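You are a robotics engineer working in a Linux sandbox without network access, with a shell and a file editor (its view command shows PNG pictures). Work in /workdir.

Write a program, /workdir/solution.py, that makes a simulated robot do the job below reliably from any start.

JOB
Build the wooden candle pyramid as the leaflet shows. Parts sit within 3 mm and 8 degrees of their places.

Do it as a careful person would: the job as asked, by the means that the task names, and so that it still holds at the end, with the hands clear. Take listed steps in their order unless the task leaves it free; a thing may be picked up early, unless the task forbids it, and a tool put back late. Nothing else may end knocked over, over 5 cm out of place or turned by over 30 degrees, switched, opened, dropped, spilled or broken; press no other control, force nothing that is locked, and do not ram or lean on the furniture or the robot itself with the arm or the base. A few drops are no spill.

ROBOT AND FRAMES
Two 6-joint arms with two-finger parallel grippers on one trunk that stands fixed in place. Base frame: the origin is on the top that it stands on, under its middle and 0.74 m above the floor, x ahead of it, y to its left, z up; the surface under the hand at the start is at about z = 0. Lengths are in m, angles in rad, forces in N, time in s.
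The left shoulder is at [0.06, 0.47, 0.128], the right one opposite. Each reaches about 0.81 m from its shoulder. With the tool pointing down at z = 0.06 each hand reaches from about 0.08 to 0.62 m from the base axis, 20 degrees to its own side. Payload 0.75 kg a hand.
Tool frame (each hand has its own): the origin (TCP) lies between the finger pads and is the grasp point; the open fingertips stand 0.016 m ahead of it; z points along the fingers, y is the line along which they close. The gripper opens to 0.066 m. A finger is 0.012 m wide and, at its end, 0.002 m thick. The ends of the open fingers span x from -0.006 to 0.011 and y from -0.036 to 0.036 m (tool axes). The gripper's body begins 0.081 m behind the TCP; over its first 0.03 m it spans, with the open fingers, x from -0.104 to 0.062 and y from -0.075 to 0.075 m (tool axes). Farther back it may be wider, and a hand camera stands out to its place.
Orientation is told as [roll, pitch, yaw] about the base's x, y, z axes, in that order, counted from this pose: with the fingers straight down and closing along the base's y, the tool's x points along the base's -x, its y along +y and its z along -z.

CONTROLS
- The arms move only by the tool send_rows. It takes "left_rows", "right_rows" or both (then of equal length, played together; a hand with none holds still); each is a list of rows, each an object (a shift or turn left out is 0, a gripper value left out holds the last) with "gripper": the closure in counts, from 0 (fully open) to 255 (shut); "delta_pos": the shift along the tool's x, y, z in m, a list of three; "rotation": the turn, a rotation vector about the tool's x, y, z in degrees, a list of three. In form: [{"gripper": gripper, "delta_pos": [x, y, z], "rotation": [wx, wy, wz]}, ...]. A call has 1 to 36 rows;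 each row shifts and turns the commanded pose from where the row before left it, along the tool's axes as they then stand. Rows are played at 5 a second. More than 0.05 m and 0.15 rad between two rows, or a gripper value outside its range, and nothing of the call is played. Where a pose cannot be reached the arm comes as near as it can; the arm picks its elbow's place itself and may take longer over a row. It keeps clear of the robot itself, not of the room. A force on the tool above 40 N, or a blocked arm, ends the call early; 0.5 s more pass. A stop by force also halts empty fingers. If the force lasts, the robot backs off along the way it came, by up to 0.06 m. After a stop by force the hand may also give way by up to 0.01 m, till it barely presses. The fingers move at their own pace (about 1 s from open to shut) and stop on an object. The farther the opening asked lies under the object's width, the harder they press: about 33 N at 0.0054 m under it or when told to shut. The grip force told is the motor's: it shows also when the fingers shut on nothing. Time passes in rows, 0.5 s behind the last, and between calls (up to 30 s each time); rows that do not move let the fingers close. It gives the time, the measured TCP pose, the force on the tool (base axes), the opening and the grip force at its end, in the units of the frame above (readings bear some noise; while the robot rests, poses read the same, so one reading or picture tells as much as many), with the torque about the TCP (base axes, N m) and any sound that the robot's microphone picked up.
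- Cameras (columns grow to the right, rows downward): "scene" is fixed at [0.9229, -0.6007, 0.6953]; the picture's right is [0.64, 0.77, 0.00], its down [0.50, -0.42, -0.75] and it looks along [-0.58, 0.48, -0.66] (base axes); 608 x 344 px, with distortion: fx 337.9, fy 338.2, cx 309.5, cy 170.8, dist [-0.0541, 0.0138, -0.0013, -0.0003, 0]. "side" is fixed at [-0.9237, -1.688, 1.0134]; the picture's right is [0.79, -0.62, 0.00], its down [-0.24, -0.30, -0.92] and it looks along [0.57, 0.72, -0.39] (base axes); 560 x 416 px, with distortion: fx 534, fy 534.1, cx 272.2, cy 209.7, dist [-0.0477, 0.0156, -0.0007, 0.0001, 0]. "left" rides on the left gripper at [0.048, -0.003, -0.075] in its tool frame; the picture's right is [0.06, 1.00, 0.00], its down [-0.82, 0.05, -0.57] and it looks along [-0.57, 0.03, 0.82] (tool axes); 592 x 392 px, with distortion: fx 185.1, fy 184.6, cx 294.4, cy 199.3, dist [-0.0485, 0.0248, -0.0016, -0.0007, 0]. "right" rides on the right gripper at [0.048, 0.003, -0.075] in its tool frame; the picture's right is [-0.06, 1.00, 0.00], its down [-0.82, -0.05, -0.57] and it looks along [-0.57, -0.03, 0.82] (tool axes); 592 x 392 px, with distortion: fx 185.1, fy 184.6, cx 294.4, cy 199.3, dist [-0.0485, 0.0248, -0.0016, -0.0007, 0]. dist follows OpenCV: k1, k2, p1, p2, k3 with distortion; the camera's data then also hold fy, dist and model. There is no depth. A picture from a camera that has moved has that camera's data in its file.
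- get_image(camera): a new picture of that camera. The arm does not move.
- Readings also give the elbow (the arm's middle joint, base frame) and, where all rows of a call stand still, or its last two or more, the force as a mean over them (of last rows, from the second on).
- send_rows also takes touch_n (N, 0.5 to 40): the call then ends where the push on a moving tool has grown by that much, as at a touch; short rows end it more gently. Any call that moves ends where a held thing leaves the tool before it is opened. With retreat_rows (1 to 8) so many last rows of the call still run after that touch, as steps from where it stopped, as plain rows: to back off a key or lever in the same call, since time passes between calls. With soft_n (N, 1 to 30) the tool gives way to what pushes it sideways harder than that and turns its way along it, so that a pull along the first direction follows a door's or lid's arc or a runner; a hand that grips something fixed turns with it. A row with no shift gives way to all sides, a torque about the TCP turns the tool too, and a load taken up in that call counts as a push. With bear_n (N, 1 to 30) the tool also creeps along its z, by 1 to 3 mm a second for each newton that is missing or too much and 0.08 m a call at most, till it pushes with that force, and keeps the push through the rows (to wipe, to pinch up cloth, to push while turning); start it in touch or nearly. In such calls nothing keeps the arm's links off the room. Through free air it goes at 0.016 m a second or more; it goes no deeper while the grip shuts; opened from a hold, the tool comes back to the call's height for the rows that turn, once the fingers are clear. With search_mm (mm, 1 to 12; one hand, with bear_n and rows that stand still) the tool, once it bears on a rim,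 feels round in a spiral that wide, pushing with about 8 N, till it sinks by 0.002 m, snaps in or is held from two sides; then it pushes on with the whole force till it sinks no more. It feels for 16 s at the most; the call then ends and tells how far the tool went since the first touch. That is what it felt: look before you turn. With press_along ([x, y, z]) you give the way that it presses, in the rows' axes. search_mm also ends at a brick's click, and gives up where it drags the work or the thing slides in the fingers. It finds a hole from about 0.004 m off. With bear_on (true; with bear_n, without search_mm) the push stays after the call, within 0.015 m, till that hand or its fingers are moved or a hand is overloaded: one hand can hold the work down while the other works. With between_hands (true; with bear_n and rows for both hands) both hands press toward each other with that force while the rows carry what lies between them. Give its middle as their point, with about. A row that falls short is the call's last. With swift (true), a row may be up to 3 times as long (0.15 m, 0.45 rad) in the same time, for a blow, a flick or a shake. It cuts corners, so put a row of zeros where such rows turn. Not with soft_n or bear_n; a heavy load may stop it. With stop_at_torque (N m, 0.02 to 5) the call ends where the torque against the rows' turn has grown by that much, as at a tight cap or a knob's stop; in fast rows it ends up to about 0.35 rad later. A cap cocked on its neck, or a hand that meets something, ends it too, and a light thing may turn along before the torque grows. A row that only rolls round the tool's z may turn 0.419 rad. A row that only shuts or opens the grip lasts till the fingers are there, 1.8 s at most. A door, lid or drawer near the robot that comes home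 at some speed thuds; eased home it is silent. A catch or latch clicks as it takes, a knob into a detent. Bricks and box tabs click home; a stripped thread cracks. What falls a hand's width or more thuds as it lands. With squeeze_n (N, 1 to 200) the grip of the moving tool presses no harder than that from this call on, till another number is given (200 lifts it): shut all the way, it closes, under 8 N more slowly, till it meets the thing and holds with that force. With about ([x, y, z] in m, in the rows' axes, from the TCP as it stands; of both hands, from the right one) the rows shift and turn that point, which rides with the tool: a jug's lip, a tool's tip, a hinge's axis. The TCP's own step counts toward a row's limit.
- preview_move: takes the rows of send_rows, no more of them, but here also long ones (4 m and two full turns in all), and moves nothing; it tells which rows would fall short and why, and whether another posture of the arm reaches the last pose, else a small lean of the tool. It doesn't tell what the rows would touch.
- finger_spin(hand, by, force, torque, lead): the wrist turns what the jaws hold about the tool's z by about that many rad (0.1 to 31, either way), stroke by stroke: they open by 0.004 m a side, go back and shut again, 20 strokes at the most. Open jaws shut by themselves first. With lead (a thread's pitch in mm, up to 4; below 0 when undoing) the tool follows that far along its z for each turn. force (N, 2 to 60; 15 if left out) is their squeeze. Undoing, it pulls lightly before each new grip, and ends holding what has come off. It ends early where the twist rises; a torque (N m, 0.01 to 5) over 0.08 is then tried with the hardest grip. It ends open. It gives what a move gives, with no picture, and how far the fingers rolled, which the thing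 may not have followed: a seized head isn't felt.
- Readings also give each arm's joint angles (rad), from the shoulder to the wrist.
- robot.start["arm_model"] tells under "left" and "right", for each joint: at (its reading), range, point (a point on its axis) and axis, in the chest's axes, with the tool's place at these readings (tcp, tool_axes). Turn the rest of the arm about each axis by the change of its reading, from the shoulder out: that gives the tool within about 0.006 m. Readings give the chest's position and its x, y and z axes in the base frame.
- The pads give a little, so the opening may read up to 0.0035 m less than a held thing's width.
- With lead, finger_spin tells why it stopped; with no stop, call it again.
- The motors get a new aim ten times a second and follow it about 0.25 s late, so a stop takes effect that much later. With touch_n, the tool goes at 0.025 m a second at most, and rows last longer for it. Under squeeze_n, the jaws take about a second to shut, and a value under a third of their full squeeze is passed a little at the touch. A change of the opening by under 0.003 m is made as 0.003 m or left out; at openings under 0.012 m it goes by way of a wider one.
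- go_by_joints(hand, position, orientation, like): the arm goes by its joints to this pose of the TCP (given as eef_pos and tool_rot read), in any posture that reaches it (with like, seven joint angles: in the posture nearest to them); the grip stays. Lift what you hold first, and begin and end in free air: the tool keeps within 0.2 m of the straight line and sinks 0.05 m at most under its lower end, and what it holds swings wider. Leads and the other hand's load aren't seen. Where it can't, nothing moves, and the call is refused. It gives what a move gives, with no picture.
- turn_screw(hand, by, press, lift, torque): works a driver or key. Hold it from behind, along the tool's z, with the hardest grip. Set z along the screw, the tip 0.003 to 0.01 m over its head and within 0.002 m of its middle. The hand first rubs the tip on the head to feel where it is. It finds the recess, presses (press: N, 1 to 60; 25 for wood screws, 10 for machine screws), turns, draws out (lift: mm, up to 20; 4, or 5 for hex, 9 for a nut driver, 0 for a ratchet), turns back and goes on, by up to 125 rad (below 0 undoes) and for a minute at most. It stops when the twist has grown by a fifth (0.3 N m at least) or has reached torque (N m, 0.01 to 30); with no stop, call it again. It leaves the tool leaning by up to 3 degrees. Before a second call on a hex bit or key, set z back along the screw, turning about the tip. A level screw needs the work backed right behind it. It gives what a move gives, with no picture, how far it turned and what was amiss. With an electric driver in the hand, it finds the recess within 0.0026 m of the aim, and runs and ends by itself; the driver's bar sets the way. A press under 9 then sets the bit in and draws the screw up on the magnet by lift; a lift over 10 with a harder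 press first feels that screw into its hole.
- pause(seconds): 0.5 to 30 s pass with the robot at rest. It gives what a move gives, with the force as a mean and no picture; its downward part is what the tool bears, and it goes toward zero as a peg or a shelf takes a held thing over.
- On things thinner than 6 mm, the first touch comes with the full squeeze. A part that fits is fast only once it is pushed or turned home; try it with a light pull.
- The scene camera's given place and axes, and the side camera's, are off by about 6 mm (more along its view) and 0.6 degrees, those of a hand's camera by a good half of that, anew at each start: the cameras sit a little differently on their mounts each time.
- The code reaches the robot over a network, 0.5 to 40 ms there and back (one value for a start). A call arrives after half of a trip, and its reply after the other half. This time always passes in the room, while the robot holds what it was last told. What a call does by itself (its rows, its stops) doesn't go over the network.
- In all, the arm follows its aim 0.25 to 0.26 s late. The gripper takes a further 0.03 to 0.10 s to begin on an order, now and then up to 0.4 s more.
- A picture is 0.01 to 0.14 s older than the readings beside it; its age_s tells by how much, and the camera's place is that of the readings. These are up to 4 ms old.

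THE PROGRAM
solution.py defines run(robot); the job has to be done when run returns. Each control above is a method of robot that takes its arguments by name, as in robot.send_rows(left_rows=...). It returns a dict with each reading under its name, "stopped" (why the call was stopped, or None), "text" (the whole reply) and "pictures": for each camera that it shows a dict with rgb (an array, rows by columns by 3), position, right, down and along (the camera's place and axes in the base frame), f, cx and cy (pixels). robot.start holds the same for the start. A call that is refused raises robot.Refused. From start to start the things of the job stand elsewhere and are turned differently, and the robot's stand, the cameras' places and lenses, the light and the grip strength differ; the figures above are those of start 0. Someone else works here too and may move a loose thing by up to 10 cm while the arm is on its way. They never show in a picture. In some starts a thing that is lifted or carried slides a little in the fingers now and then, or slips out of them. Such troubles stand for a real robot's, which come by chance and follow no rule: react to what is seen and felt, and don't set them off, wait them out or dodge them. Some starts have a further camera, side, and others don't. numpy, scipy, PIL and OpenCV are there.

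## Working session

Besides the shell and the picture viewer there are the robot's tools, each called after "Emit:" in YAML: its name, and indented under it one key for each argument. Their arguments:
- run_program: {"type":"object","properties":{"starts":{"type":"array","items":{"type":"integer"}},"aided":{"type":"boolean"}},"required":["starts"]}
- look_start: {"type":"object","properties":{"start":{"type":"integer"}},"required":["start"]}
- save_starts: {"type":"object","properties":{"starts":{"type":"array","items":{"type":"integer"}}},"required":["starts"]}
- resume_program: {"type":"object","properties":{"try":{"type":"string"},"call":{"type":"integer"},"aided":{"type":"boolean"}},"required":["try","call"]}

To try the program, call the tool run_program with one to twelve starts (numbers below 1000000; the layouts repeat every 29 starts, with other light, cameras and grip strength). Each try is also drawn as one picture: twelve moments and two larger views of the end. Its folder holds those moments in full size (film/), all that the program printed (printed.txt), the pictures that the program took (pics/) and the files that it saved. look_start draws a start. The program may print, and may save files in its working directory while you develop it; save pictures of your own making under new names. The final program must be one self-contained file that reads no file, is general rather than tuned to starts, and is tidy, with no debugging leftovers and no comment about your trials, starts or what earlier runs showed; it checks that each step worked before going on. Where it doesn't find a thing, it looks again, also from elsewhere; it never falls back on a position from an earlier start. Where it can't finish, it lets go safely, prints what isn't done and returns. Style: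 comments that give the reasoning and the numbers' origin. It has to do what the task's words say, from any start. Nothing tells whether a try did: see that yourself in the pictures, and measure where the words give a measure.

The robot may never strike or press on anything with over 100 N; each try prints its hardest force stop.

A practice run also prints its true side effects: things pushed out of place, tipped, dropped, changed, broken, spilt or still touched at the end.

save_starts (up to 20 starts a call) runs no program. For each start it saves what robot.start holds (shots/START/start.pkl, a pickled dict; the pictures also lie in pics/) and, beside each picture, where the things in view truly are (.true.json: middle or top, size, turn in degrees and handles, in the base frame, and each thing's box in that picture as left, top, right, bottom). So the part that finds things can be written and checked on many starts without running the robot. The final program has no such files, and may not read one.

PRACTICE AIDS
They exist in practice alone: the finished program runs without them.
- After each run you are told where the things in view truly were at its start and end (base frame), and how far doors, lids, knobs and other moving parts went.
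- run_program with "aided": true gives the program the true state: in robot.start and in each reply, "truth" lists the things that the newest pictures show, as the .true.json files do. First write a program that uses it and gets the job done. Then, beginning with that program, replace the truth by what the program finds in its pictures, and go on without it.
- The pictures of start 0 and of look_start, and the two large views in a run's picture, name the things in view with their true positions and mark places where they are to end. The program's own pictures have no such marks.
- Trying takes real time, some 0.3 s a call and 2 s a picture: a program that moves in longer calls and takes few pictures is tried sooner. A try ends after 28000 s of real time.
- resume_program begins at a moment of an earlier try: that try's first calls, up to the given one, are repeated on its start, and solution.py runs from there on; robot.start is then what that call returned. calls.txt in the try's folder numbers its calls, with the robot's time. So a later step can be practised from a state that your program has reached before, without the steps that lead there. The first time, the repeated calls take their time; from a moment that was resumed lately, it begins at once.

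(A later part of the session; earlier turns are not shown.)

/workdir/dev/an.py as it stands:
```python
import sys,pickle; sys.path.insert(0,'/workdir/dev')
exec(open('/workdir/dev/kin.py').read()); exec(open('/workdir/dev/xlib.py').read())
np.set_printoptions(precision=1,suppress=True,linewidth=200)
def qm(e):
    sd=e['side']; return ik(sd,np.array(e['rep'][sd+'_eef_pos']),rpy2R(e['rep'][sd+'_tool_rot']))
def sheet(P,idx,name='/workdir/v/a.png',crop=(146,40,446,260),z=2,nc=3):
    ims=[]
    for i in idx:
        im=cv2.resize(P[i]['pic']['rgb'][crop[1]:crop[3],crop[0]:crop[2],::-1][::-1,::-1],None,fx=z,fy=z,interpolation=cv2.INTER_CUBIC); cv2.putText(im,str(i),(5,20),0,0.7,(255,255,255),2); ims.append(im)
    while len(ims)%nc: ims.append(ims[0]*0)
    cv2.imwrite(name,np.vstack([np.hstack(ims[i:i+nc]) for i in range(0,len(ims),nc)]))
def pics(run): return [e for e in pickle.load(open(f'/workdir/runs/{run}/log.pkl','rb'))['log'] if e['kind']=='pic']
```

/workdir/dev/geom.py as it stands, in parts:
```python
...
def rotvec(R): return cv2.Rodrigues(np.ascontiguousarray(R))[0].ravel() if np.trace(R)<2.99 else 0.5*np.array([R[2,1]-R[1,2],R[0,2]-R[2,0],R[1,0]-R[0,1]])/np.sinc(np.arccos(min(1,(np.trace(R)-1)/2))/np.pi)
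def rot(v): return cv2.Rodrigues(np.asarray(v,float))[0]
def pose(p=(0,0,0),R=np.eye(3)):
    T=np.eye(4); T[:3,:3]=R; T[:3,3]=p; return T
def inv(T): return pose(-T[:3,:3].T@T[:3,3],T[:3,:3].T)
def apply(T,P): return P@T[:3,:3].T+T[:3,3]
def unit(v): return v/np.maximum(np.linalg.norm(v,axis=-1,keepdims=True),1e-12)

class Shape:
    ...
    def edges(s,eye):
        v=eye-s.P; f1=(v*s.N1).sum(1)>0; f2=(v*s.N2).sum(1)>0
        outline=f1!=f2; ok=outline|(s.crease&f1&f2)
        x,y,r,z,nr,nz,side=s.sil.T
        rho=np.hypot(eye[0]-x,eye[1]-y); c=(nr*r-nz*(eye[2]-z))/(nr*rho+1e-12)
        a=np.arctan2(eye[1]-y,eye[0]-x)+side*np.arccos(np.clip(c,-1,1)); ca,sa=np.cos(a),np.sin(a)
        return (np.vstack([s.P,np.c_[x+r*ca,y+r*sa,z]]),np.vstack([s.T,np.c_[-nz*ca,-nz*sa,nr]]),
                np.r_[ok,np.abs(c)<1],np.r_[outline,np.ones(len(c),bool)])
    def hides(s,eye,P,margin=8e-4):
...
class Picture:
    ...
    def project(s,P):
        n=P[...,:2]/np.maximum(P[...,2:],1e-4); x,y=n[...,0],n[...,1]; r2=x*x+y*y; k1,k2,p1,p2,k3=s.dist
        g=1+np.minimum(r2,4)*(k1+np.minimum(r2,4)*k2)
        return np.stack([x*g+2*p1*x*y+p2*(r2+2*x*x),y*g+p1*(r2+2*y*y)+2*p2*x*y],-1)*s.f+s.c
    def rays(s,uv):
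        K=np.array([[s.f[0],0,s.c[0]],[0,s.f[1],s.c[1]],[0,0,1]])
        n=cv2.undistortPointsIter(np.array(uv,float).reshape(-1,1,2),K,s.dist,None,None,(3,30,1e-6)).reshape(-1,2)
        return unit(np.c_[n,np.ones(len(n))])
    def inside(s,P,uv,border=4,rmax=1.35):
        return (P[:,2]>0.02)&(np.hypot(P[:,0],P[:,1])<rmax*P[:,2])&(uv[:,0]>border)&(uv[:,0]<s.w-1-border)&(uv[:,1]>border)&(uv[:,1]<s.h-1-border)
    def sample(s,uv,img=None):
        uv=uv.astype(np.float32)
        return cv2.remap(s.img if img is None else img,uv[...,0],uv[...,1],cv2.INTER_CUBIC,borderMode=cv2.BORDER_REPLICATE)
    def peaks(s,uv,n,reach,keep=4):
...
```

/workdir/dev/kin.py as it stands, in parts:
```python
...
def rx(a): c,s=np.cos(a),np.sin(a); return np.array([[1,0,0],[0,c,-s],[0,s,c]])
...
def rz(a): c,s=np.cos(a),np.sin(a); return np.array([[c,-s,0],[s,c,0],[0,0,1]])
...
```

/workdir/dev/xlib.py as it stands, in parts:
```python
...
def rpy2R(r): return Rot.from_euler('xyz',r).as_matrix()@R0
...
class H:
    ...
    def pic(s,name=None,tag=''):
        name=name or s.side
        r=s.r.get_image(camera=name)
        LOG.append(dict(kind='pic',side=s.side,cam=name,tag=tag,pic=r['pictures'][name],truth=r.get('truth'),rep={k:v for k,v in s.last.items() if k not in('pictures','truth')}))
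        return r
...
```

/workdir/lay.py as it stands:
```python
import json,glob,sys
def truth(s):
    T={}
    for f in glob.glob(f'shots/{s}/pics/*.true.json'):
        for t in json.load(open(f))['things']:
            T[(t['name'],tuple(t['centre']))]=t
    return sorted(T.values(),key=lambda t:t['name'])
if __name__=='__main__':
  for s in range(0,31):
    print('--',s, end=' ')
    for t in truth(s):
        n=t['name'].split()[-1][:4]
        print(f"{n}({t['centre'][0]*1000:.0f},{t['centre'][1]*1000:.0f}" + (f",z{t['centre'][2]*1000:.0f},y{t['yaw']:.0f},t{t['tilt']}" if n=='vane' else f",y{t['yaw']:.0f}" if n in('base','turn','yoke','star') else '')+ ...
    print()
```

View /workdir/v/a.png

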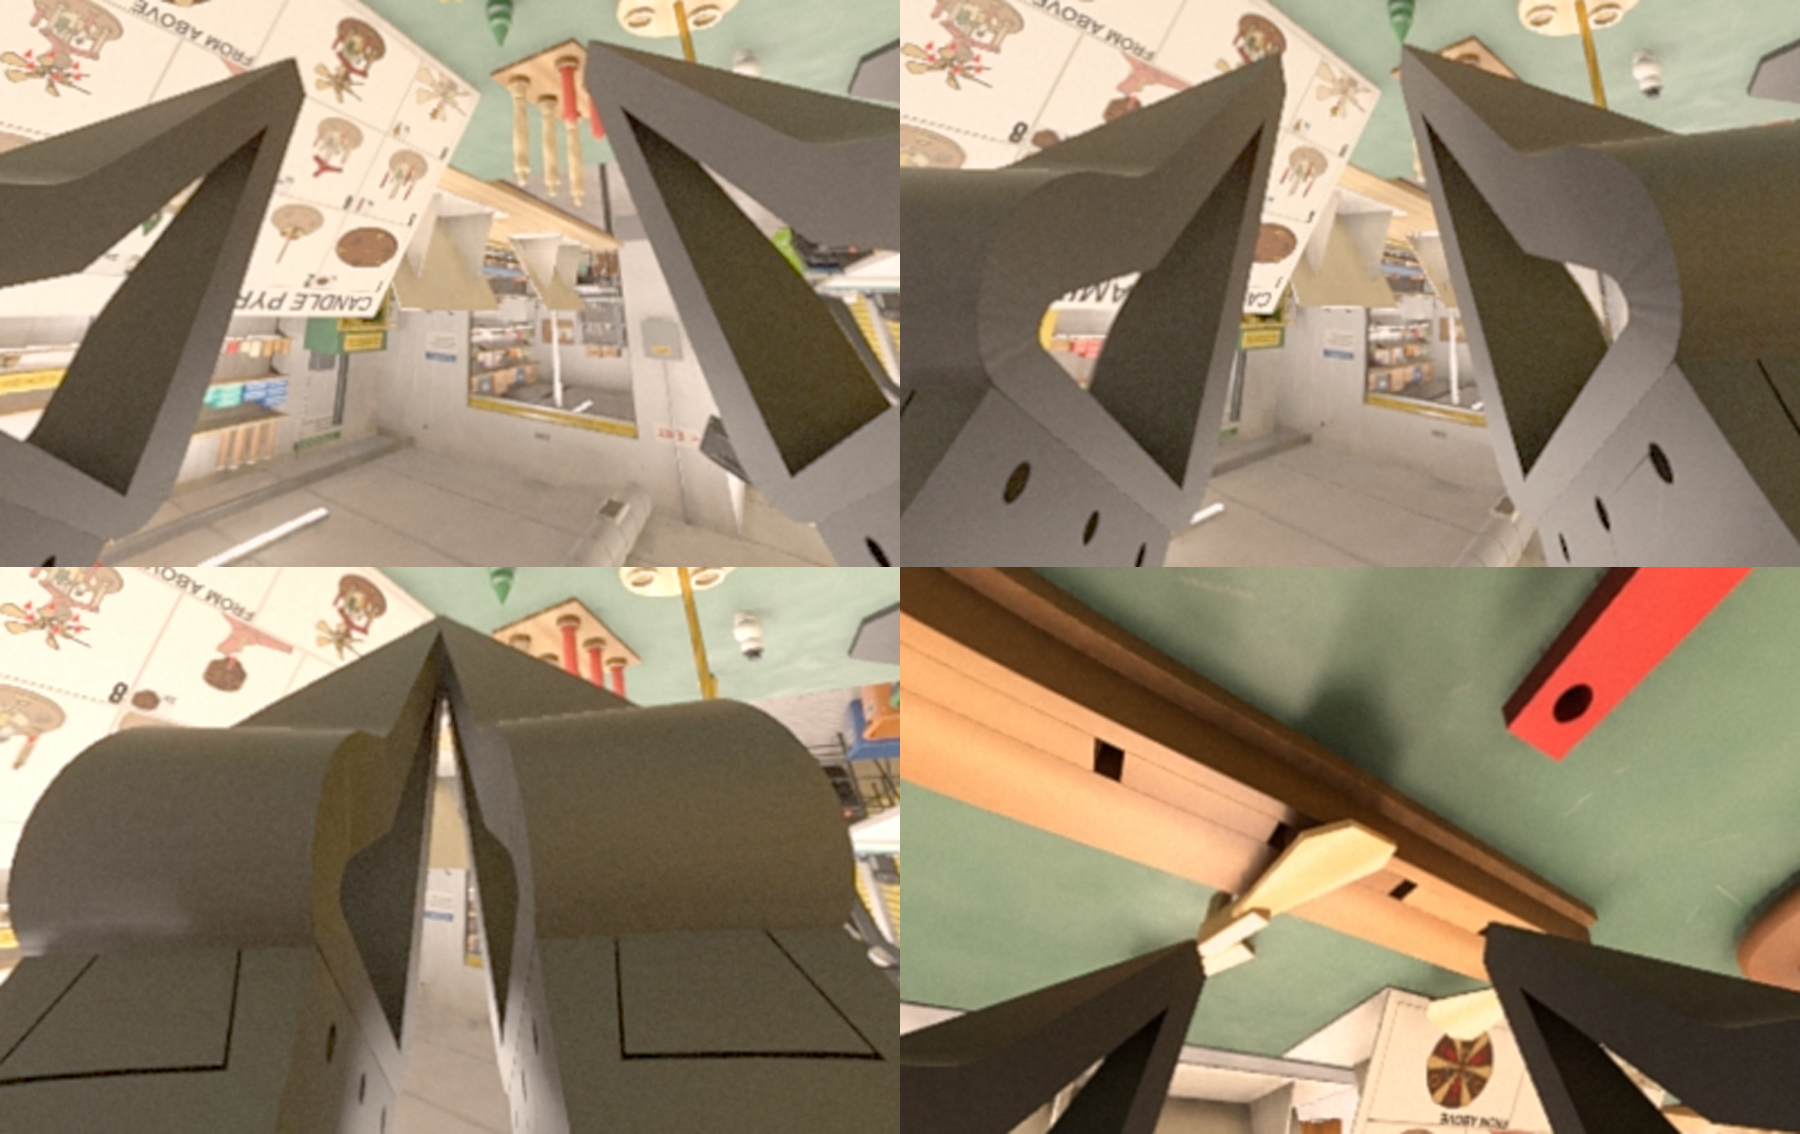

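```bash
cd /workdir; python3 -c "
exec(open('dev/an.py').read()); exec(open('dev/geom.py').read())
P=pics('008_start17')
def tri(obs):
    A=np.zeros((3,3));b=np.zeros(3)
    for o,d in obs:
        M=np.eye(3)-np.outer(d,d);A+=M;b+=M@o
    return np.linalg.solve(A,b)
def ray(i,xy,sg):
    e=P[i];p=Picture(e['pic']);T=inv(pose(e['rep']['right_eef_pos'],rpy2R(e['rep']['right_tool_rot'])))@p.told
    uv=np.array([96,140])+(np.array(xy)+.5)/2.25-.5
    return T[:3,3]-[0,sg*e['rep']['right_finger_gap']/2,0],T[:3,:3]@p.rays([uv])[0]
e=P[0];p=Picture(e['pic']);print((inv(pose(e['rep']['right_eef_pos'],rpy2R(e['rep']['right_tool_rot'])))@p.told*1000))
for n,sg,a,b in [('A',-1,(296,58),(381,53)),('B',-1,(305,97),(385,92)),('C',-1,(268,126),(364,122)),('D',-1,(126,495),(282,490)),('E',-1,(65,183),(250,175)),('F',-1,(105,540),(275,533)),('A',1,(590,40),(505,45)),('B',1,(584,80),(503,85)),('C',1,(622,107),(524,114)),('D',1,(792,478),(623,482)),('E',1,(806,140),(622,153))]:
    print(n,sg,tri([ray(0,a,sg),ray(3,b,sg)])*1e3)
for n,sg,a,b in [('outer knee',-1,(122,168),(242,720-567)),('outerknee',1,(768,132),(636,706-567)),('base',1,(776,362),(534,940-567))]:
    print(n,sg,tri([ray(3,a,sg),ray(6,b,sg)])*1e3)
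# rectified rail
ims=[]
for i,c,z in [(18,(0.45,-0.23),0.03),(22,(0.45,-0.23),0.03),(19,(0.45,-0.23),0.03),(21,(0.45,-0.23),0.03)]:
    p=Picture(P[i]['pic']); X,Y=np.meshgrid(np.arange(-200,200)*0.0004,np.arange(450,-450,-1)*0.0004); W=np.stack([X+c[0],Y+c[1],X*0+z],-1)
    im=p.sample(p.project(apply(inv(p.told),W)))[:,:,::-1].clip(0,255).astype(np.uint8).copy()
    for v in range(-160,161,20):
        u=int(200+v/0.4); cv2.line(im,(u,0),(u,899),(255,255,255),1); u=int(450+v/0.4);cv2.line(im,(0,u),(799,u),(255,255,255),1)
    ims.append(im)
cv2.imwrite('v/a.png',np.hstack(ims))
"
```

```text
[[ -58.7 -816.8 -574.    47.7]
 [ 998.3  -47.1  -35.     2.9]
 [   1.6 -575.   818.1  -73.3]
 [   0.     0.     0.  1000. ]]
A -1 [ 9.8 -0.8 13.4]
B -1 [-0.4 -1.4 13.6]
C -1 [ 3.4 -2.8 -4.8]
D -1 [-15.7  -7.7 -58. ]
E -1 [ 21.9  -4.8 -42.3]
F -1 [-15.1  -6.9 -61.9]
A 1 [ 8.6  0.5 17.2]
B 1 [-1.3  0.1 16.2]
C 1 [ 2.4  2.2 -2.8]
D 1 [-15.6   6.9 -57.6]
E 1 [ 19.9   6.5 -38.5]
outer knee -1 [ 22.6 -19.4 -40.2]
outerknee 1 [ 21.6  21.3 -38.7]
base 1 [ 22.7   6.8 -62.1]
```

View /workdir/v/a.png

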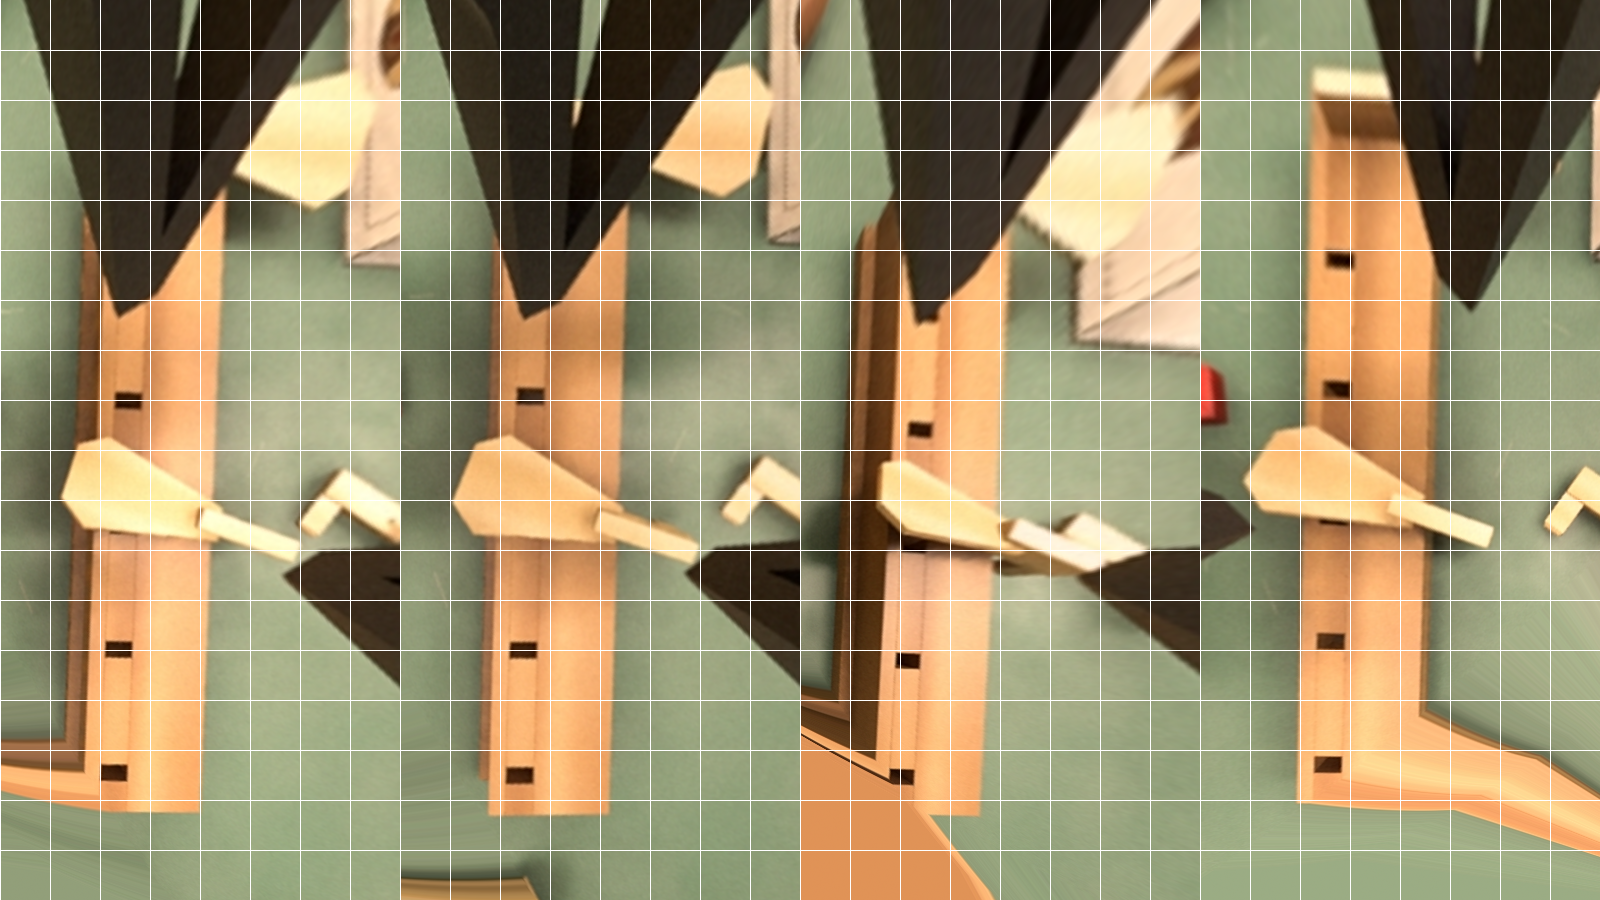

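```bash
cd /workdir; cat > dev/pmodels.py <<'E'
# parametric shapes for offline measuring (mm)
def ring(r,n,a0=0): return [(r*np.cos(a0+2*np.pi*k/n),r*np.sin(a0+2*np.pi*k/n)) for k in range(n)]
def prism(poly,z0,z1): return [(x,y,z) for z in(z0,z1) for x,y in poly]
def rect(x0,x1,y0,y1): return [(x0,y0),(x1,y0),(x1,y1),(x0,y1)]
def turned(V,a): return np.array(V)@rz(a).T
def tube(ro,ri,z0,z1,zb): return [(ro,z0),(ro,z1),(ri,z1),(ri,zb),(0,zb)]
def marks(poly,z): return [(x,y,z) for x,y in poly]
class PS(dict): __getattr__=dict.__getitem__
PAR={
'base':PS(R=101,h=14,sr=70,so=13,si=8.4,sh=26,cr=85,do=15.5,dh=16,co=10.5,ci=7.4,ch=26,pr=2.5,ph=22),
'turntable':PS(R=46,z0=4,h=12,rr=31,ro=12,ri=9,rh=16,hx=4.2,H=150),
'rack':PS(w=52,l=82,h=8,ro=13,ri=9,rh=16,co=12.5,ci=8.5,ch=16),
'pillar':PS(r0=7.5,z0=14,r1=6,z1=18,r2=8,z2=24,r3=6.5,z3=32,r4=8,z4=60,r5=7.5,z5=80,r6=6.5,z6=95,r7=8,z7=102,z8=110,tr=4,H=122),
'candle':PS(r=7,z0=60,r1=5,z1=66,H=70,r2=1.5),
'tree':PS(r0=8,z0=8,r1=12,z1=11,r2=7.5,z2=22,r3=10,z3=23,r4=5.5,z4=33,r5=7.5,z5=34,H=52),
'snowman':PS(r0=8.5,z0=8,r1=8,z1=9,r2=10.5,z2=13,r3=11.5,z3=19,r4=10.5,z4=25,r5=6.5,z5=31,r6=8,z6=36,r7=7,z7=42,r8=8.5,z8=44,r9=5,H=52),
'bell':PS(r0=8.5,z0=8,r1=12,z1=9,r2=11.5,z2=12,r3=9.5,z3=20,r4=9,z4=34,r5=7,z5=39,r6=3,z6=42,r7=3.5,z7=45,H=48),
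'yoke':PS(R=22,H=14,h=12,w=11,L=82,hr=70,r=4.6,rc=5),
'hub':PS(R=31,z0=14,h=40,br=8.5,bi=4.3,H=48,s0=16,s1=26.5,sw=2.7),
'vane':PS(px=4.5,py=2.2,pz=16,x0=-4.5,x1=34,w=3,h=12,b0=27,bw0=7,b1=77,bw1=19,b2=85.5,bw2=10,bt=1.2,tw=-38,bz=6),
'rail':PS(x0=-11,x1=37,L=140,h=26,px0=-14,px1=37,ph=8,pL=140,sx=5.3,sy=2.8),
'holder':PS(R=22,h=4,ro=8.5,ri=4.5,H=12),
'star':PS(sr=3.6,cz=30,R=16,r=7.5,t=3),
'finger':PS(ax=10,bx=-1,tz=15.5,ey=6,ex=21,ez=-40,fx=-17,fy=7,fz=-60,oy=21,ty=2,ty0=0),
}
def build(n,p,counts=None):
    L,Hs=[],[]; O=(0,0)
    if n=='base':
        L=[(O,[(0,0),(p.R,0),(p.R,p.h),(0,p.h)]),(O,[(p.pr,p.h),(p.pr,p.ph),(0,p.ph)])]
        L+=[(c,tube(p.so,p.si,p.h,p.sh,p.h+.1)) for c in ring(p.sr,3)]
        L+=[(c,[(p.do,p.h),(p.do,p.dh)]+tube(p.co,p.ci,p.dh,p.ch,p.dh)) for c in ring(p.cr,3,np.pi/3)]
    if n=='turntable':
        L=[(O,[(0,p.z0),(p.R,p.z0),(p.R,p.h),(0,p.h)])]+[(c,tube(p.ro,p.ri,p.h,p.rh,p.h+.1)) for c in ring(p.rr,3)]
        Hs=[prism(ring(p.hx,6,HEX),p.h,p.H)]
    if n=='rack':
        Hs=[prism(rect(-p.w,p.w,-p.l,p.l),0,p.h)]
        L=[((30,y),tube(p.ro,p.ri,p.h,p.rh,p.h+.1)) for y in(-60,0,60)]+[((-30,y),tube(p.co,p.ci,p.h,p.ch,p.h+.1)) for y in(-60,0,60)]
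    if n=='pillar': L=[(O,[(0,0),(p.r0,0)]+[(p[f'r{i}'],p[f'z{i}']) for i in range(8)]+[(p.r7,p.z8),(p.tr,p.z8),(p.tr,p.H),(0,p.H)])]
    if n=='candle': L=[(O,[(0,0),(p.r,0),(p.r,p.z0),(p.r1,p.z1),(p.r2,p.H),(0,p.H)])]
    if n=='tree': L=[(O,[(0,0),(p.r0,0)]+[(p[f'r{i}'],p[f'z{i}']) for i in range(6)]+[(0,p.H)])]
    if n=='snowman': L=[(O,[(0,0),(p.r0,0)]+[(p[f'r{i}'],p[f'z{i}']) for i in range(8)]+[(p.r8,p.z7),(p.r8,p.z8),(p.r9,p.z8),(p.r9,p.H),(0,p.H)])]
    if n=='bell': L=[(O,[(0,0),(p.r0,0)]+[(p[f'r{i}'],p[f'z{i}']) for i in range(8)]+[(0,p.H)])]
    if n=='yoke':
        L=[(O,[(0,0),(p.R,0),(p.R,p.H),(p.rc,p.H),(p.rc,p.H-.01)])]+[(c,[(p.r+.01,p.h+.01),(p.r,p.h+.01),(p.r,p.h)]) for c in ring(p.hr,3)]
        Hs=[turned(prism(rect(10,p.L,-p.w,p.w),0,p.h),k*2*np.pi/3) for k in range(3)]
    if n=='hub':
        L=[(O,[(0,p.z0),(p.R,p.z0),(p.R,p.h),(0,p.h)]),(O,tube(p.br,p.bi,p.h,p.H,p.h))]
        Hs=[turned(prism(rect(p.s0,p.s1,-p.sw,p.sw),p.h-8,p.h+.03),k*np.pi/3) for k in range(6)]
    if n=='vane':
        B=np.array(prism([(p.b0,-p.bw0),(p.b1,-p.bw1),(p.b2,-p.bw2),(p.b2,p.bw2),(p.b1,p.bw1),(p.b0,p.bw0)],-p.bt,p.bt))@rx(np.radians(p.tw)).T+[0,0,p.bz]
        Hs=[prism(rect(-p.px,p.px,-p.py,p.py),-p.pz,1),prism(rect(p.x0,p.x1,-p.w,p.w),0,p.h),B]
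    if n=='rail':
        Hs=[prism(rect(p.x0,p.x1,-p.L,p.L),1,p.h),prism(rect(p.px0,p.px1,-p.pL,p.pL),0,p.ph)]+[prism(rect(-p.sx,p.sx,y-p.sy,y+p.sy),p.h-8,p.h+.03) for y in range(-125,126,50)]
    if n=='holder': L=[(O,[(0,0),(p.R,0),(p.R,p.h)]+tube(p.ro,p.ri,p.h,p.H,p.h))]
    if n=='star':
        L=[(O,[(0,0),(p.sr,0),(p.sr,p.cz-p.r),(0,p.cz-p.r)])]
        for k in range(5):
            a=np.pi/2+k*2*np.pi/5; K=[(0,0)]+[(r*np.cos(a+d),r*np.sin(a+d)) for r,d in((p.r,-np.pi/5),(p.R,0),(p.r,np.pi/5))]
            Hs.append([(x,y,z+p.cz) for y in(-p.t,p.t) for x,z in K])
    if n in('finger','finger2'):
        V=np.array([(p.ax,p.ty0,p.tz),(p.bx,p.ty0,p.tz),(p.ex,p.ey,p.ez),(p.fx,p.fy,p.fz),(p.ex,p.oy,p.ez),(p.fx,p.oy+8,p.fz)])
        Hs=[V*[1,1 if n=='finger' else -1,1]]
    return Shape(L,Hs,counts=counts)
HEX=0.0
E
cat > dev/ba.py <<'E'
exec(open('/workdir/dev/an.py').read()); exec(open('/workdir/dev/geom.py').read()); exec(open('/workdir/dev/pmodels.py').read())
from scipy.spatial import cKDTree
import json
if os.path.exists('/workdir/dev/par.json'):
    for k,v in json.load(open('/workdir/dev/par.json')).items(): PAR[k].update({a:b for a,b in v.items() if a in PAR[k]})
SH={}
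def rebuild():
    for n in PAR: SH[n]=build(n,PAR[n])
    SH['finger2']=build('finger2',PAR['finger'])
    V=np.array([(23,5,-36),(-19,5,-36),(23,24,-36),(-19,24,-36),(24,5,-85),(-19,5,-85),(24,45,-85),(-19,45,-85),(24,42,-48),(-19,42,-48)])
    SH['root']=Shape([],[V]); SH['root2']=Shape([],[V*[1,-1,1]])
rebuild()
def visible(pic,items,k):
    n,T=items[k]; eye=inv(T)[:3,3]; sh=SH[n]
    P,Tn,ok,out=sh.edges(eye); idx=np.flatnonzero(ok); Pc=apply(T,P[idx]); uv=pic.project(Pc)
    m=pic.inside(Pc,uv); idx,Pc,uv=idx[m],Pc[m],uv[m]
    t=unit(pic.project(Pc+1e-4*Tn[idx]@T[:3,:3].T)-uv); nrm=np.c_[-t[:,1],t[:,0]]
    vis=np.ones(len(idx),bool)
    for j,(n2,T2) in enumerate(items):
        I=inv(T2); vis[vis]&=~SH[n2].hides(I[:3,3],apply(I,Pc[vis]))
        if j!=k and n2[:4] in('fing','root'):
            for sg in(-1,1):
                off=np.c_[nrm*sg*3/185*Pc[:,2:],np.zeros(len(Pc))]
                if n[:4]!='fing' or n2[:4]=='root': vis[vis]&=~SH[n2].hides(I[:3,3],apply(I,(Pc+off)[vis]))
    return dict(idx=idx[vis],P=P[idx[vis]],uv=uv[vis],n=nrm[vis],out=out[idx[vis]],z=Pc[vis,2])
def crowd(V):
    uv=np.vstack([v['uv'] for v in V]); n=np.vstack([v['n'] for v in V]); z=np.concatenate([v['z'] for v in V]); w=np.ones(len(uv))
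    if len(uv)>1:
        i,j=cKDTree(uv).query_pairs(3.6,output_type='ndarray').T; d=uv[j]-uv[i]
        for a,b in((i,j),(j,i)):
            dn=np.abs((d*n[a]).sum(1)); bad=(dn>0.7)&(dn<2.6)&(np.abs((n[a]*n[b]).sum(1))>0.8); w[a[bad]]=0.15
    k=0
    for v in V: v['w']=w[k:k+len(v['uv'])]; k+=len(v['uv'])
def dproj(pic,Pc,n):
    return np.stack([((pic.project(Pc+1e-5*e)-pic.project(Pc-1e-5*e))*n).sum(1)/2e-5 for e in np.eye(3)],1)
def match(off,st,r,sig):
    d=off-r[:,None]; s=st**2/(st**2+12**2); sc=s*st**0.3/(1+(d/sig)**2)**2; k=sc.argmax(1); a=np.arange(len(k))
    return d[a,k],s[a,k]/(1+(d[a,k]/sig)**2)**2
def draw(pic,items,z=3,crop=None):
    im=cv2.resize(pic.rgb[:,:,::-1],None,fx=z,fy=z,interpolation=cv2.INTER_CUBIC)
    for k,(n,T) in enumerate(items):
        if n[:4]=='root': continue
        v=visible(pic,items,k)
        for u in v['uv']: cv2.circle(im,tuple(np.round(((u+.5)*z-.5)*4).astype(int)),4,(255,0,0),-1,cv2.LINE_AA,2)
    if crop: im=im[crop[1]*z:crop[3]*z,crop[0]*z:crop[2]*z]
    return im[::-1,::-1].copy()
def step(T,d): return pose(T[:3,3]+d[:3],rot(d[3:])@T[:3,:3])
def coarse(pic,items,use,rng=22):
    V=[visible(pic,items,k) for k in use]; uv=np.vstack([v['uv'] for v in V]); n=np.vstack([v['n'] for v in V])
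    if len(uv)<10: return np.zeros(3)
    Pc=np.vstack([apply(items[k][1],v['P']) for k,v in zip(use,V)]); s=max(1,len(uv)//400); Pc,n=Pc[::s],n[::s]
    b=cv2.GaussianBlur(pic.img,(0,0),1.3); gx,gy=cv2.Sobel(b,-1,1,0)/8,cv2.Sobel(b,-1,0,1)/8
    G=np.dstack([(gx*gx).sum(2),(gx*gy).sum(2),(gy*gy).sum(2)]); G=G/(G[...,0]+G[...,2]+60)[...,None]; G=np.dstack([G[...,0]-G[...,2],2*G[...,1]])
    c2=np.c_[n[:,0]**2-n[:,1]**2,2*n[:,0]*n[:,1]]; best=(-9,None)
    A=np.array([(a,b_,c) for a in np.arange(-rng,rng+1,2)/185 for b_ in np.arange(-rng,rng+1,2)/185 for c in np.radians(np.arange(-4.5,4.6,1.5))])
    Rs=Rot.from_rotvec(A).as_matrix(); U=pic.project(np.einsum('kij,nj->kni',Rs,Pc)).astype(np.float32)
    sc=(cv2.remap(G,U[...,0],U[...,1],cv2.INTER_LINEAR)*c2).sum((1,2))
    return A[sc.argmax()]
E
cat > dev/scene17.py <<'E'
def Z(x,y,z,deg): return pose([x,y,z],rz(np.radians(deg)))
def scene_from_truth(T):
    B=[]; pil=[t for t in T if 'pillar' in t['name']]; can=[t for t in T if 'candle' in t['name']]
    for t in T:
        n=t['name'].split()[-1]; x,y,z=t['centre']; a=t['yaw']
        if n=='base': B.append([n,Z(x,y,0,a+90)])
        elif n=='turntable': B.append([n,Z(x,y,0,a-90)])
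        elif n=='yoke': B.append([n,Z(x,y,0,a+90)@pose([-0.0157,0,0])])
        elif n=='hub': B.append([n,Z(x,y,0,a+90)])
        elif n in('pillar','candle'): B.append([n,Z(x,y,0.008,0)])
        elif n!='vane': B.append([n,Z(x,y,0,0)])
    c=np.mean([t['centre'] for t in pil+can],0); B.append(['rack',Z(c[0],c[1],0,pil[0]['yaw']+90)])
    return B
E
python3 -c "
exec(open('dev/ba.py').read()); exec(open('dev/scene17.py').read())
import lay
B=scene_from_truth(lay.truth(17)); B.append(['rail',Z(0.4275,-0.230,0,-1)])
P=pics('007_start17')+pics('008_start17')
ims=[]
for i in (1,22,8,54,85+12,85+19):
    e=P[i];pic=Picture(e['pic']);C=pic.told
    items=[(n,inv(C)@T) for n,T in B]; a=coarse(pic,items,range(len(items))); C=C@pose(R=rot(-a)); print(np.degrees(a))
    ims.append(draw(pic,[(n,inv(C)@T) for n,T in B],2,(70,0,520,260)))
cv2.imwrite('v/a.png',np.vstack([np.hstack(ims[i:i+2]) for i in (0,2,4)]))
"
```

```text
[-0.6 -3.7  3. ]
[-1.2 -1.9  1.5]
[-0.6 -1.2  1.5]
[-2.5  0.   3. ]
[ 3.1 -1.2  1.5]
[ 3.7 -2.5  0. ]
```

View /workdir/v/a.png

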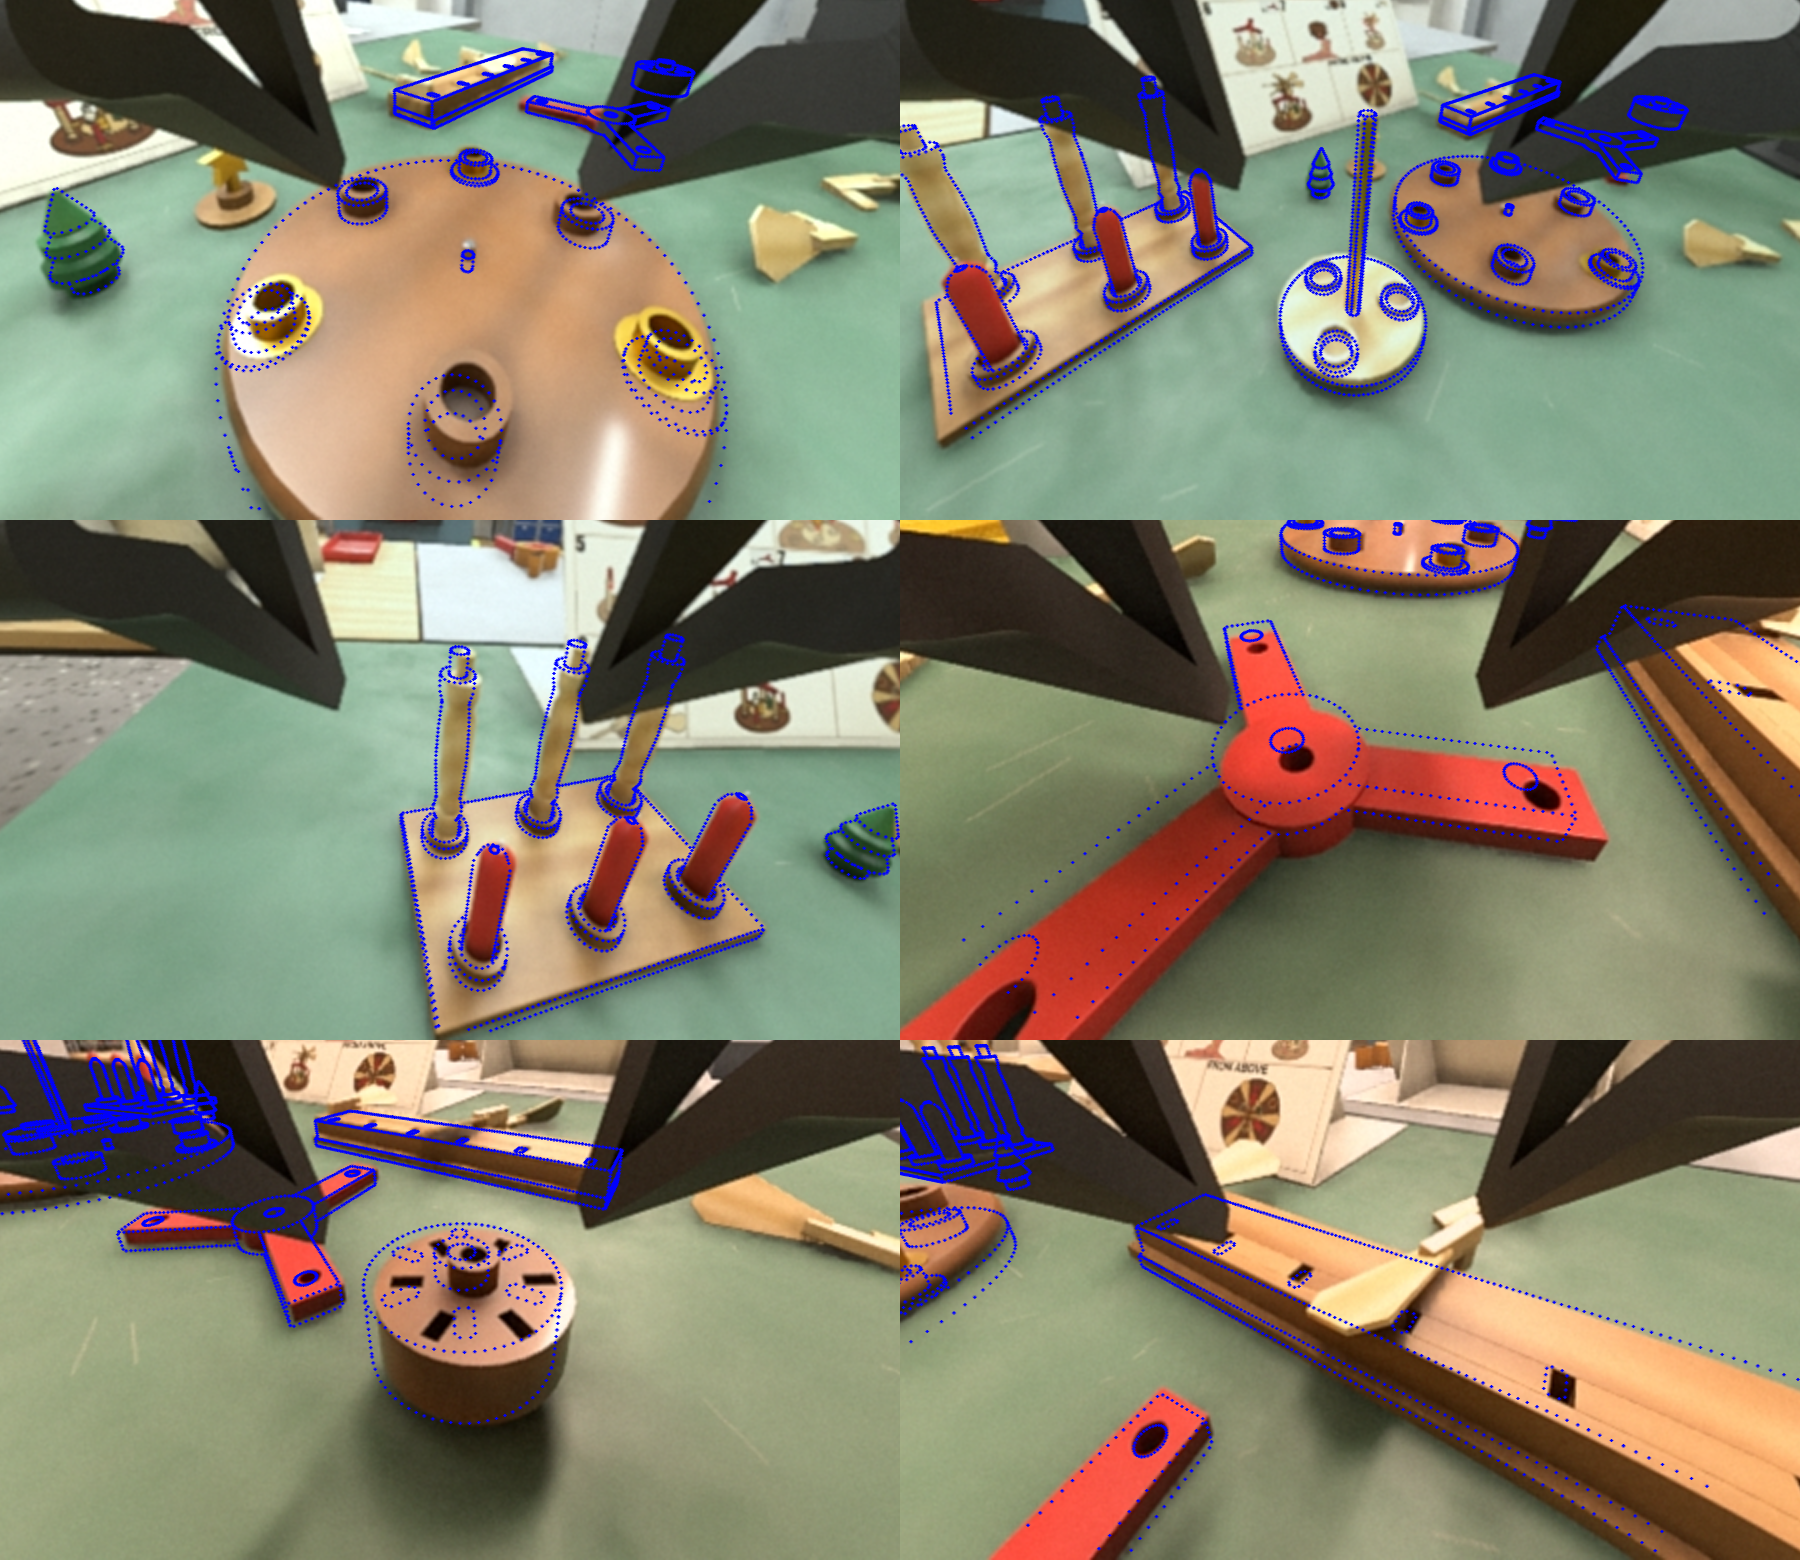

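```bash
cd /workdir; cat >> dev/ba.py <<'E'
import scipy.sparse as sp, scipy.sparse.linalg as spl
class View:
    def __init__(s,e,bodies,key=''):
        s.e=e; s.pic=Picture(e['pic']); s.side=e['cam']; s.bodies=bodies; s.key=key
        s.tool=pose(e['rep'][s.side+'_eef_pos'],rpy2R(e['rep'][s.side+'_tool_rot'])); s.gap=e['rep'][s.side+'_finger_gap']
        s.C=s.pic.told.copy(); s.C0=s.C.copy(); s.good=1
    def items(s,C=None):
        C=s.C if C is None else C; M=inv(MOUNT[s.key+s.side]) if s.key+s.side in MOUNT else inv(s.pic.told)@s.tool
        F=[(n+k,M@pose([0,sg*s.gap/2,0])) for n in('finger','root') for k,sg in(('',1),('2',-1))]
        return [(b[0],inv(C)@b[1]) for b in s.bodies]+F
    def use(s,items,maxd=0.45): return [k for k in range(len(s.bodies)) if np.linalg.norm(items[k][1][:3,3])<maxd and items[k][1][2,3]>-0.05]
MOUNT={}
def fit_view(v,C,sched=((12,6),(10,4),(6,2.5),(4,1.5),(3,1.0)),W=None):
    W=np.diag(np.r_[[1/0.008**2]*3,[1/0.06**2]*3]) if W is None else W
    for reach,sig in sched:
        items=v.items(C); U=v.use(items); V=[visible(v.pic,items,k) for k in U]
        if not V or sum(len(x['uv']) for x in V)<10: return C,0
        crowd(V); X=np.vstack([apply(v.bodies[k][1],x['P']) for k,x in zip(U,V)]); uv,n,w0=[np.concatenate([x[k] for x in V]) for k in('uv','n','w')]
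        off,st=v.pic.peaks(uv,n,reach)
        for it in range(4):
            Pc=apply(inv(C),X); r=((v.pic.project(Pc)-uv)*n).sum(1); d,w=match(off,st,r,sig); w=w*w0
            g=dproj(v.pic,Pc,n)@C[:3,:3].T; J=-np.c_[g,np.cross(X-C[:3,3],g)]
            e=np.r_[C[:3,3]-v.C0[:3,3],rotvec(C[:3,:3]@v.C0[:3,:3].T)]
            C=step(C,np.linalg.solve(J.T@(J*w[:,None])/sig**2+W,J.T@(w*d)/sig**2-W@e))
    return C,w.sum()/w0.sum()
def bundle(views,free,sig,reach,shape_sig=1.0,fixed=()):
    bodies={id(b):b for v in views for b in v.bodies}; bi={k:6*len(views)+6*i for i,k in enumerate(bodies)}
    N=6*len(views)+6*len(bodies); pi={}
    for n in free:
        for a in PAR[n]:
            if (n,a) not in fixed: pi[n,a]=N; N+=1
    PSH={k:build(k[0],PS({**PAR[k[0]],k[1]:PAR[k[0]][k[1]]+0.02}),SH[k[0]].counts) for k in pi}
    Hm=np.zeros((N,N)); b=np.zeros(N); stats={}
    for iv,v in enumerate(views):
        items=v.items(); U=v.use(items); V=[visible(v.pic,items,k) for k in U]
        if V: crowd(V)
        v.info=np.zeros((6,6)); tw=t0=0
        for k,x in zip(U,V):
            if len(x['uv'])<3: continue
            n,T=items[k]; B=v.bodies[k]; off,st=v.pic.peaks(x['uv'],x['n'],reach); d,w=match(off,st,np.zeros(len(off)),sig); w=w*x['w']; tw+=w.sum(); t0+=x['w'].sum()
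            stats.setdefault(n,[]).append((w.sum(),x['w'].sum(),(w*d*d).sum()))
            Pc=apply(T,x['P']); X=apply(B[1],x['P']); gc=dproj(v.pic,Pc,x['n']); g=gc@v.C[:3,:3].T
            cols=[-np.c_[g,np.cross(X-v.C[:3,3],g)],np.c_[g,np.cross(X-B[1][:3,3],g)]]; ix=list(range(6*iv,6*iv+6))+list(range(bi[id(B)],bi[id(B)]+6))
            eye=inv(T)[:3,3]
            for key in pi:
                if key[0]==n:
                    E=PSH[key].edges(eye)[0]; E0=SH[n].edges(eye)[0]
                    if len(E)!=len(E0): continue
                    dP=(E[x['idx']]-x['P'])/0.02; dP[np.linalg.norm(dP,axis=1)>0.02]=0
                    cols.append(((dP@T[:3,:3].T)*gc).sum(1)[:,None]); ix.append(pi[key])
            J=np.hstack(cols); A=J.T@(J*w[:,None])/sig**2; Hm[np.ix_(ix,ix)]+=A; b[ix]+=J.T@(w*d)/sig**2; v.info+=A[:6,:6]
        v.good=tw/max(t0,1); s=slice(6*iv,6*iv+6); W=np.diag(np.r_[[1/v.ps[0]**2]*3,[1/v.ps[1]**2]*3])
        Hm[s,s]+=W; b[s]-=W@np.r_[v.C[:3,3]-v.C0[:3,3],rotvec(v.C[:3,:3]@v.C0[:3,:3].T)]
    for k,B in bodies.items():
        if len(B)<3: B.append(B[1].copy())
        if len(B)<4: B.append([4e-4,4e-4,2e-5,1e-4,1e-4,0.02] if B[0] not in('rail','vane','star','holder','pillar','candle') else [0.01,0.01,2e-5,1e-4,1e-4,0.2] if B[0] in('rail','holder') else [4e-4,4e-4,2e-5,0.01,0.01,0.02] if B[0] in('pillar','candle') else [0.01,0.01,0.003,0.1,0.1,0.2])
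        s=slice(bi[k],bi[k]+6); W=np.diag(1/np.array(B[3])**2); Hm[s,s]+=W; b[s]-=W@np.r_[B[1][:3,3]-B[2][:3,3],rotvec(B[1][:3,:3]@B[2][:3,:3].T)]
    for k,i in pi.items(): Hm[i,i]+=1/shape_sig**2
    d=np.linalg.solve(Hm,b)
    for iv,v in enumerate(views): v.C=step(v.C,d[6*iv:6*iv+6])
    for k,B in bodies.items(): B[1]=step(B[1],d[bi[k]:bi[k]+6])
    for k,i in pi.items(): PAR[k[0]][k[1]]=float(PAR[k[0]][k[1]]+np.clip(d[i],-2,2))
    rebuild()
    return {n:(round(float(np.sum(s,0)[0]/np.sum(s,0)[1]),2),round(float(np.sqrt(np.sum(s,0)[2]/np.sum(s,0)[0])),2)) for n,s in stats.items()}
def savepar(): json.dump(PAR,open('/workdir/dev/par.json','w'))
def showpar(*ns):
    for n in ns: print(n,' '.join(f'{a}={b:.2f}' for a,b in PAR[n].items()))
def fit_fingers(views,free=False):
    key=views[0].key+views[0].side; v=views[0]
    M=MOUNT.get(key,inv(v.tool)@v.pic.told); M0=inv(v.tool)@v.pic.told
    for sig in (4,3,2,1.5,1,1,0.7,0.7):
        keys=[a for a in PAR['finger'] if a not in('oy','ty','ty0','tz','ax')] if free else []; N=6+len(keys); Hm=np.zeros((N,N)); b=np.zeros(N)
        for v in views:
            items=[('finger',inv(M)@pose([0,v.gap/2,0])),('finger2',inv(M)@pose([0,-v.gap/2,0]))]
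            for k in(0,1):
                x=visible(v.pic,items,k); m=x['out']&(x['P'][:,2]>-0.03); x={a:c[m] for a,c in x.items()}
                if not m.any(): continue
                n,T=items[k]; off,st=v.pic.peaks(x['uv'],x['n'],8); d,w=match(off,st,np.zeros(len(off)),sig)
                Pc=apply(T,x['P']); gc=dproj(v.pic,Pc,x['n']); g=gc@M[:3,:3].T; X=apply(M,Pc); cols=[-np.c_[g,np.cross(X-M[:3,3],g)]]
                for a in keys:
                    E=build(n,PS({**PAR['finger'],a:PAR['finger'][a]+0.001}),SH[n].counts).edges(inv(T)[:3,3])[0]
                    cols.append(((((E[x['idx']]-x['P'])/0.001)@T[:3,:3].T)*gc).sum(1)[:,None])
                J=np.hstack(cols); Hm+=J.T@(J*w[:,None])/sig**2; b+=J.T@(w*d)/sig**2
        W=np.diag(np.r_[[1/0.002**2]*3,[1/0.005**2]*3,[1.]*len(keys)]); Hm+=W; b[:6]-=W[:6,:6]@np.r_[M[:3,3]-M0[:3,3],rotvec(M[:3,:3]@M0[:3,:3].T)]
        dd=np.linalg.solve(Hm,b); M=step(M,dd[:6])
        for a,x in zip(keys,dd[6:]): PAR['finger'][a]+=float(x)
        if free: rebuild()
    MOUNT[key]=M
    return np.r_[(M[:3,3]-M0[:3,3])*1e3,np.degrees(rotvec(M[:3,:3]@M0[:3,:3].T))],np.sqrt((w*d*d).sum()/w.sum())
E
python3 -c "
exec(open('dev/ba.py').read())
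np.set_printoptions(precision=2)
P=pics('008_start17')
V=[View(e,[]) for e in P[:6]]
print(fit_fingers(V,True)); showpar('finger')
ims=[draw(v.pic,v.items(),2,(70,130,520,392)) for v in V[::2]]
V=[View(e,[]) for e in P if e['cam']=='left']
print(fit_fingers(V,False))
ims.append(draw(V[0].pic,V[0].items(),2,(70,130,520,392)))
cv2.imwrite('v/a.png',np.vstack([np.hstack(ims[i:i+2]) for i in (0,2)]))
savepar()
"
```

```text
(array([ 0.16,  0.38, -0.45, -0.49, -0.06,  0.07]), np.float64(0.17763101299492673))
finger ax=10.00 bx=0.55 tz=15.50 ey=6.00 ex=20.19 ez=-33.62 fx=-24.41 fy=6.79 fz=-58.03 oy=21.00 ty=2.00 ty0=0.00
(array([-0.02,  1.07,  4.63, -0.38, -0.03,  0.2 ]), np.float64(0.13161431057605602))
```

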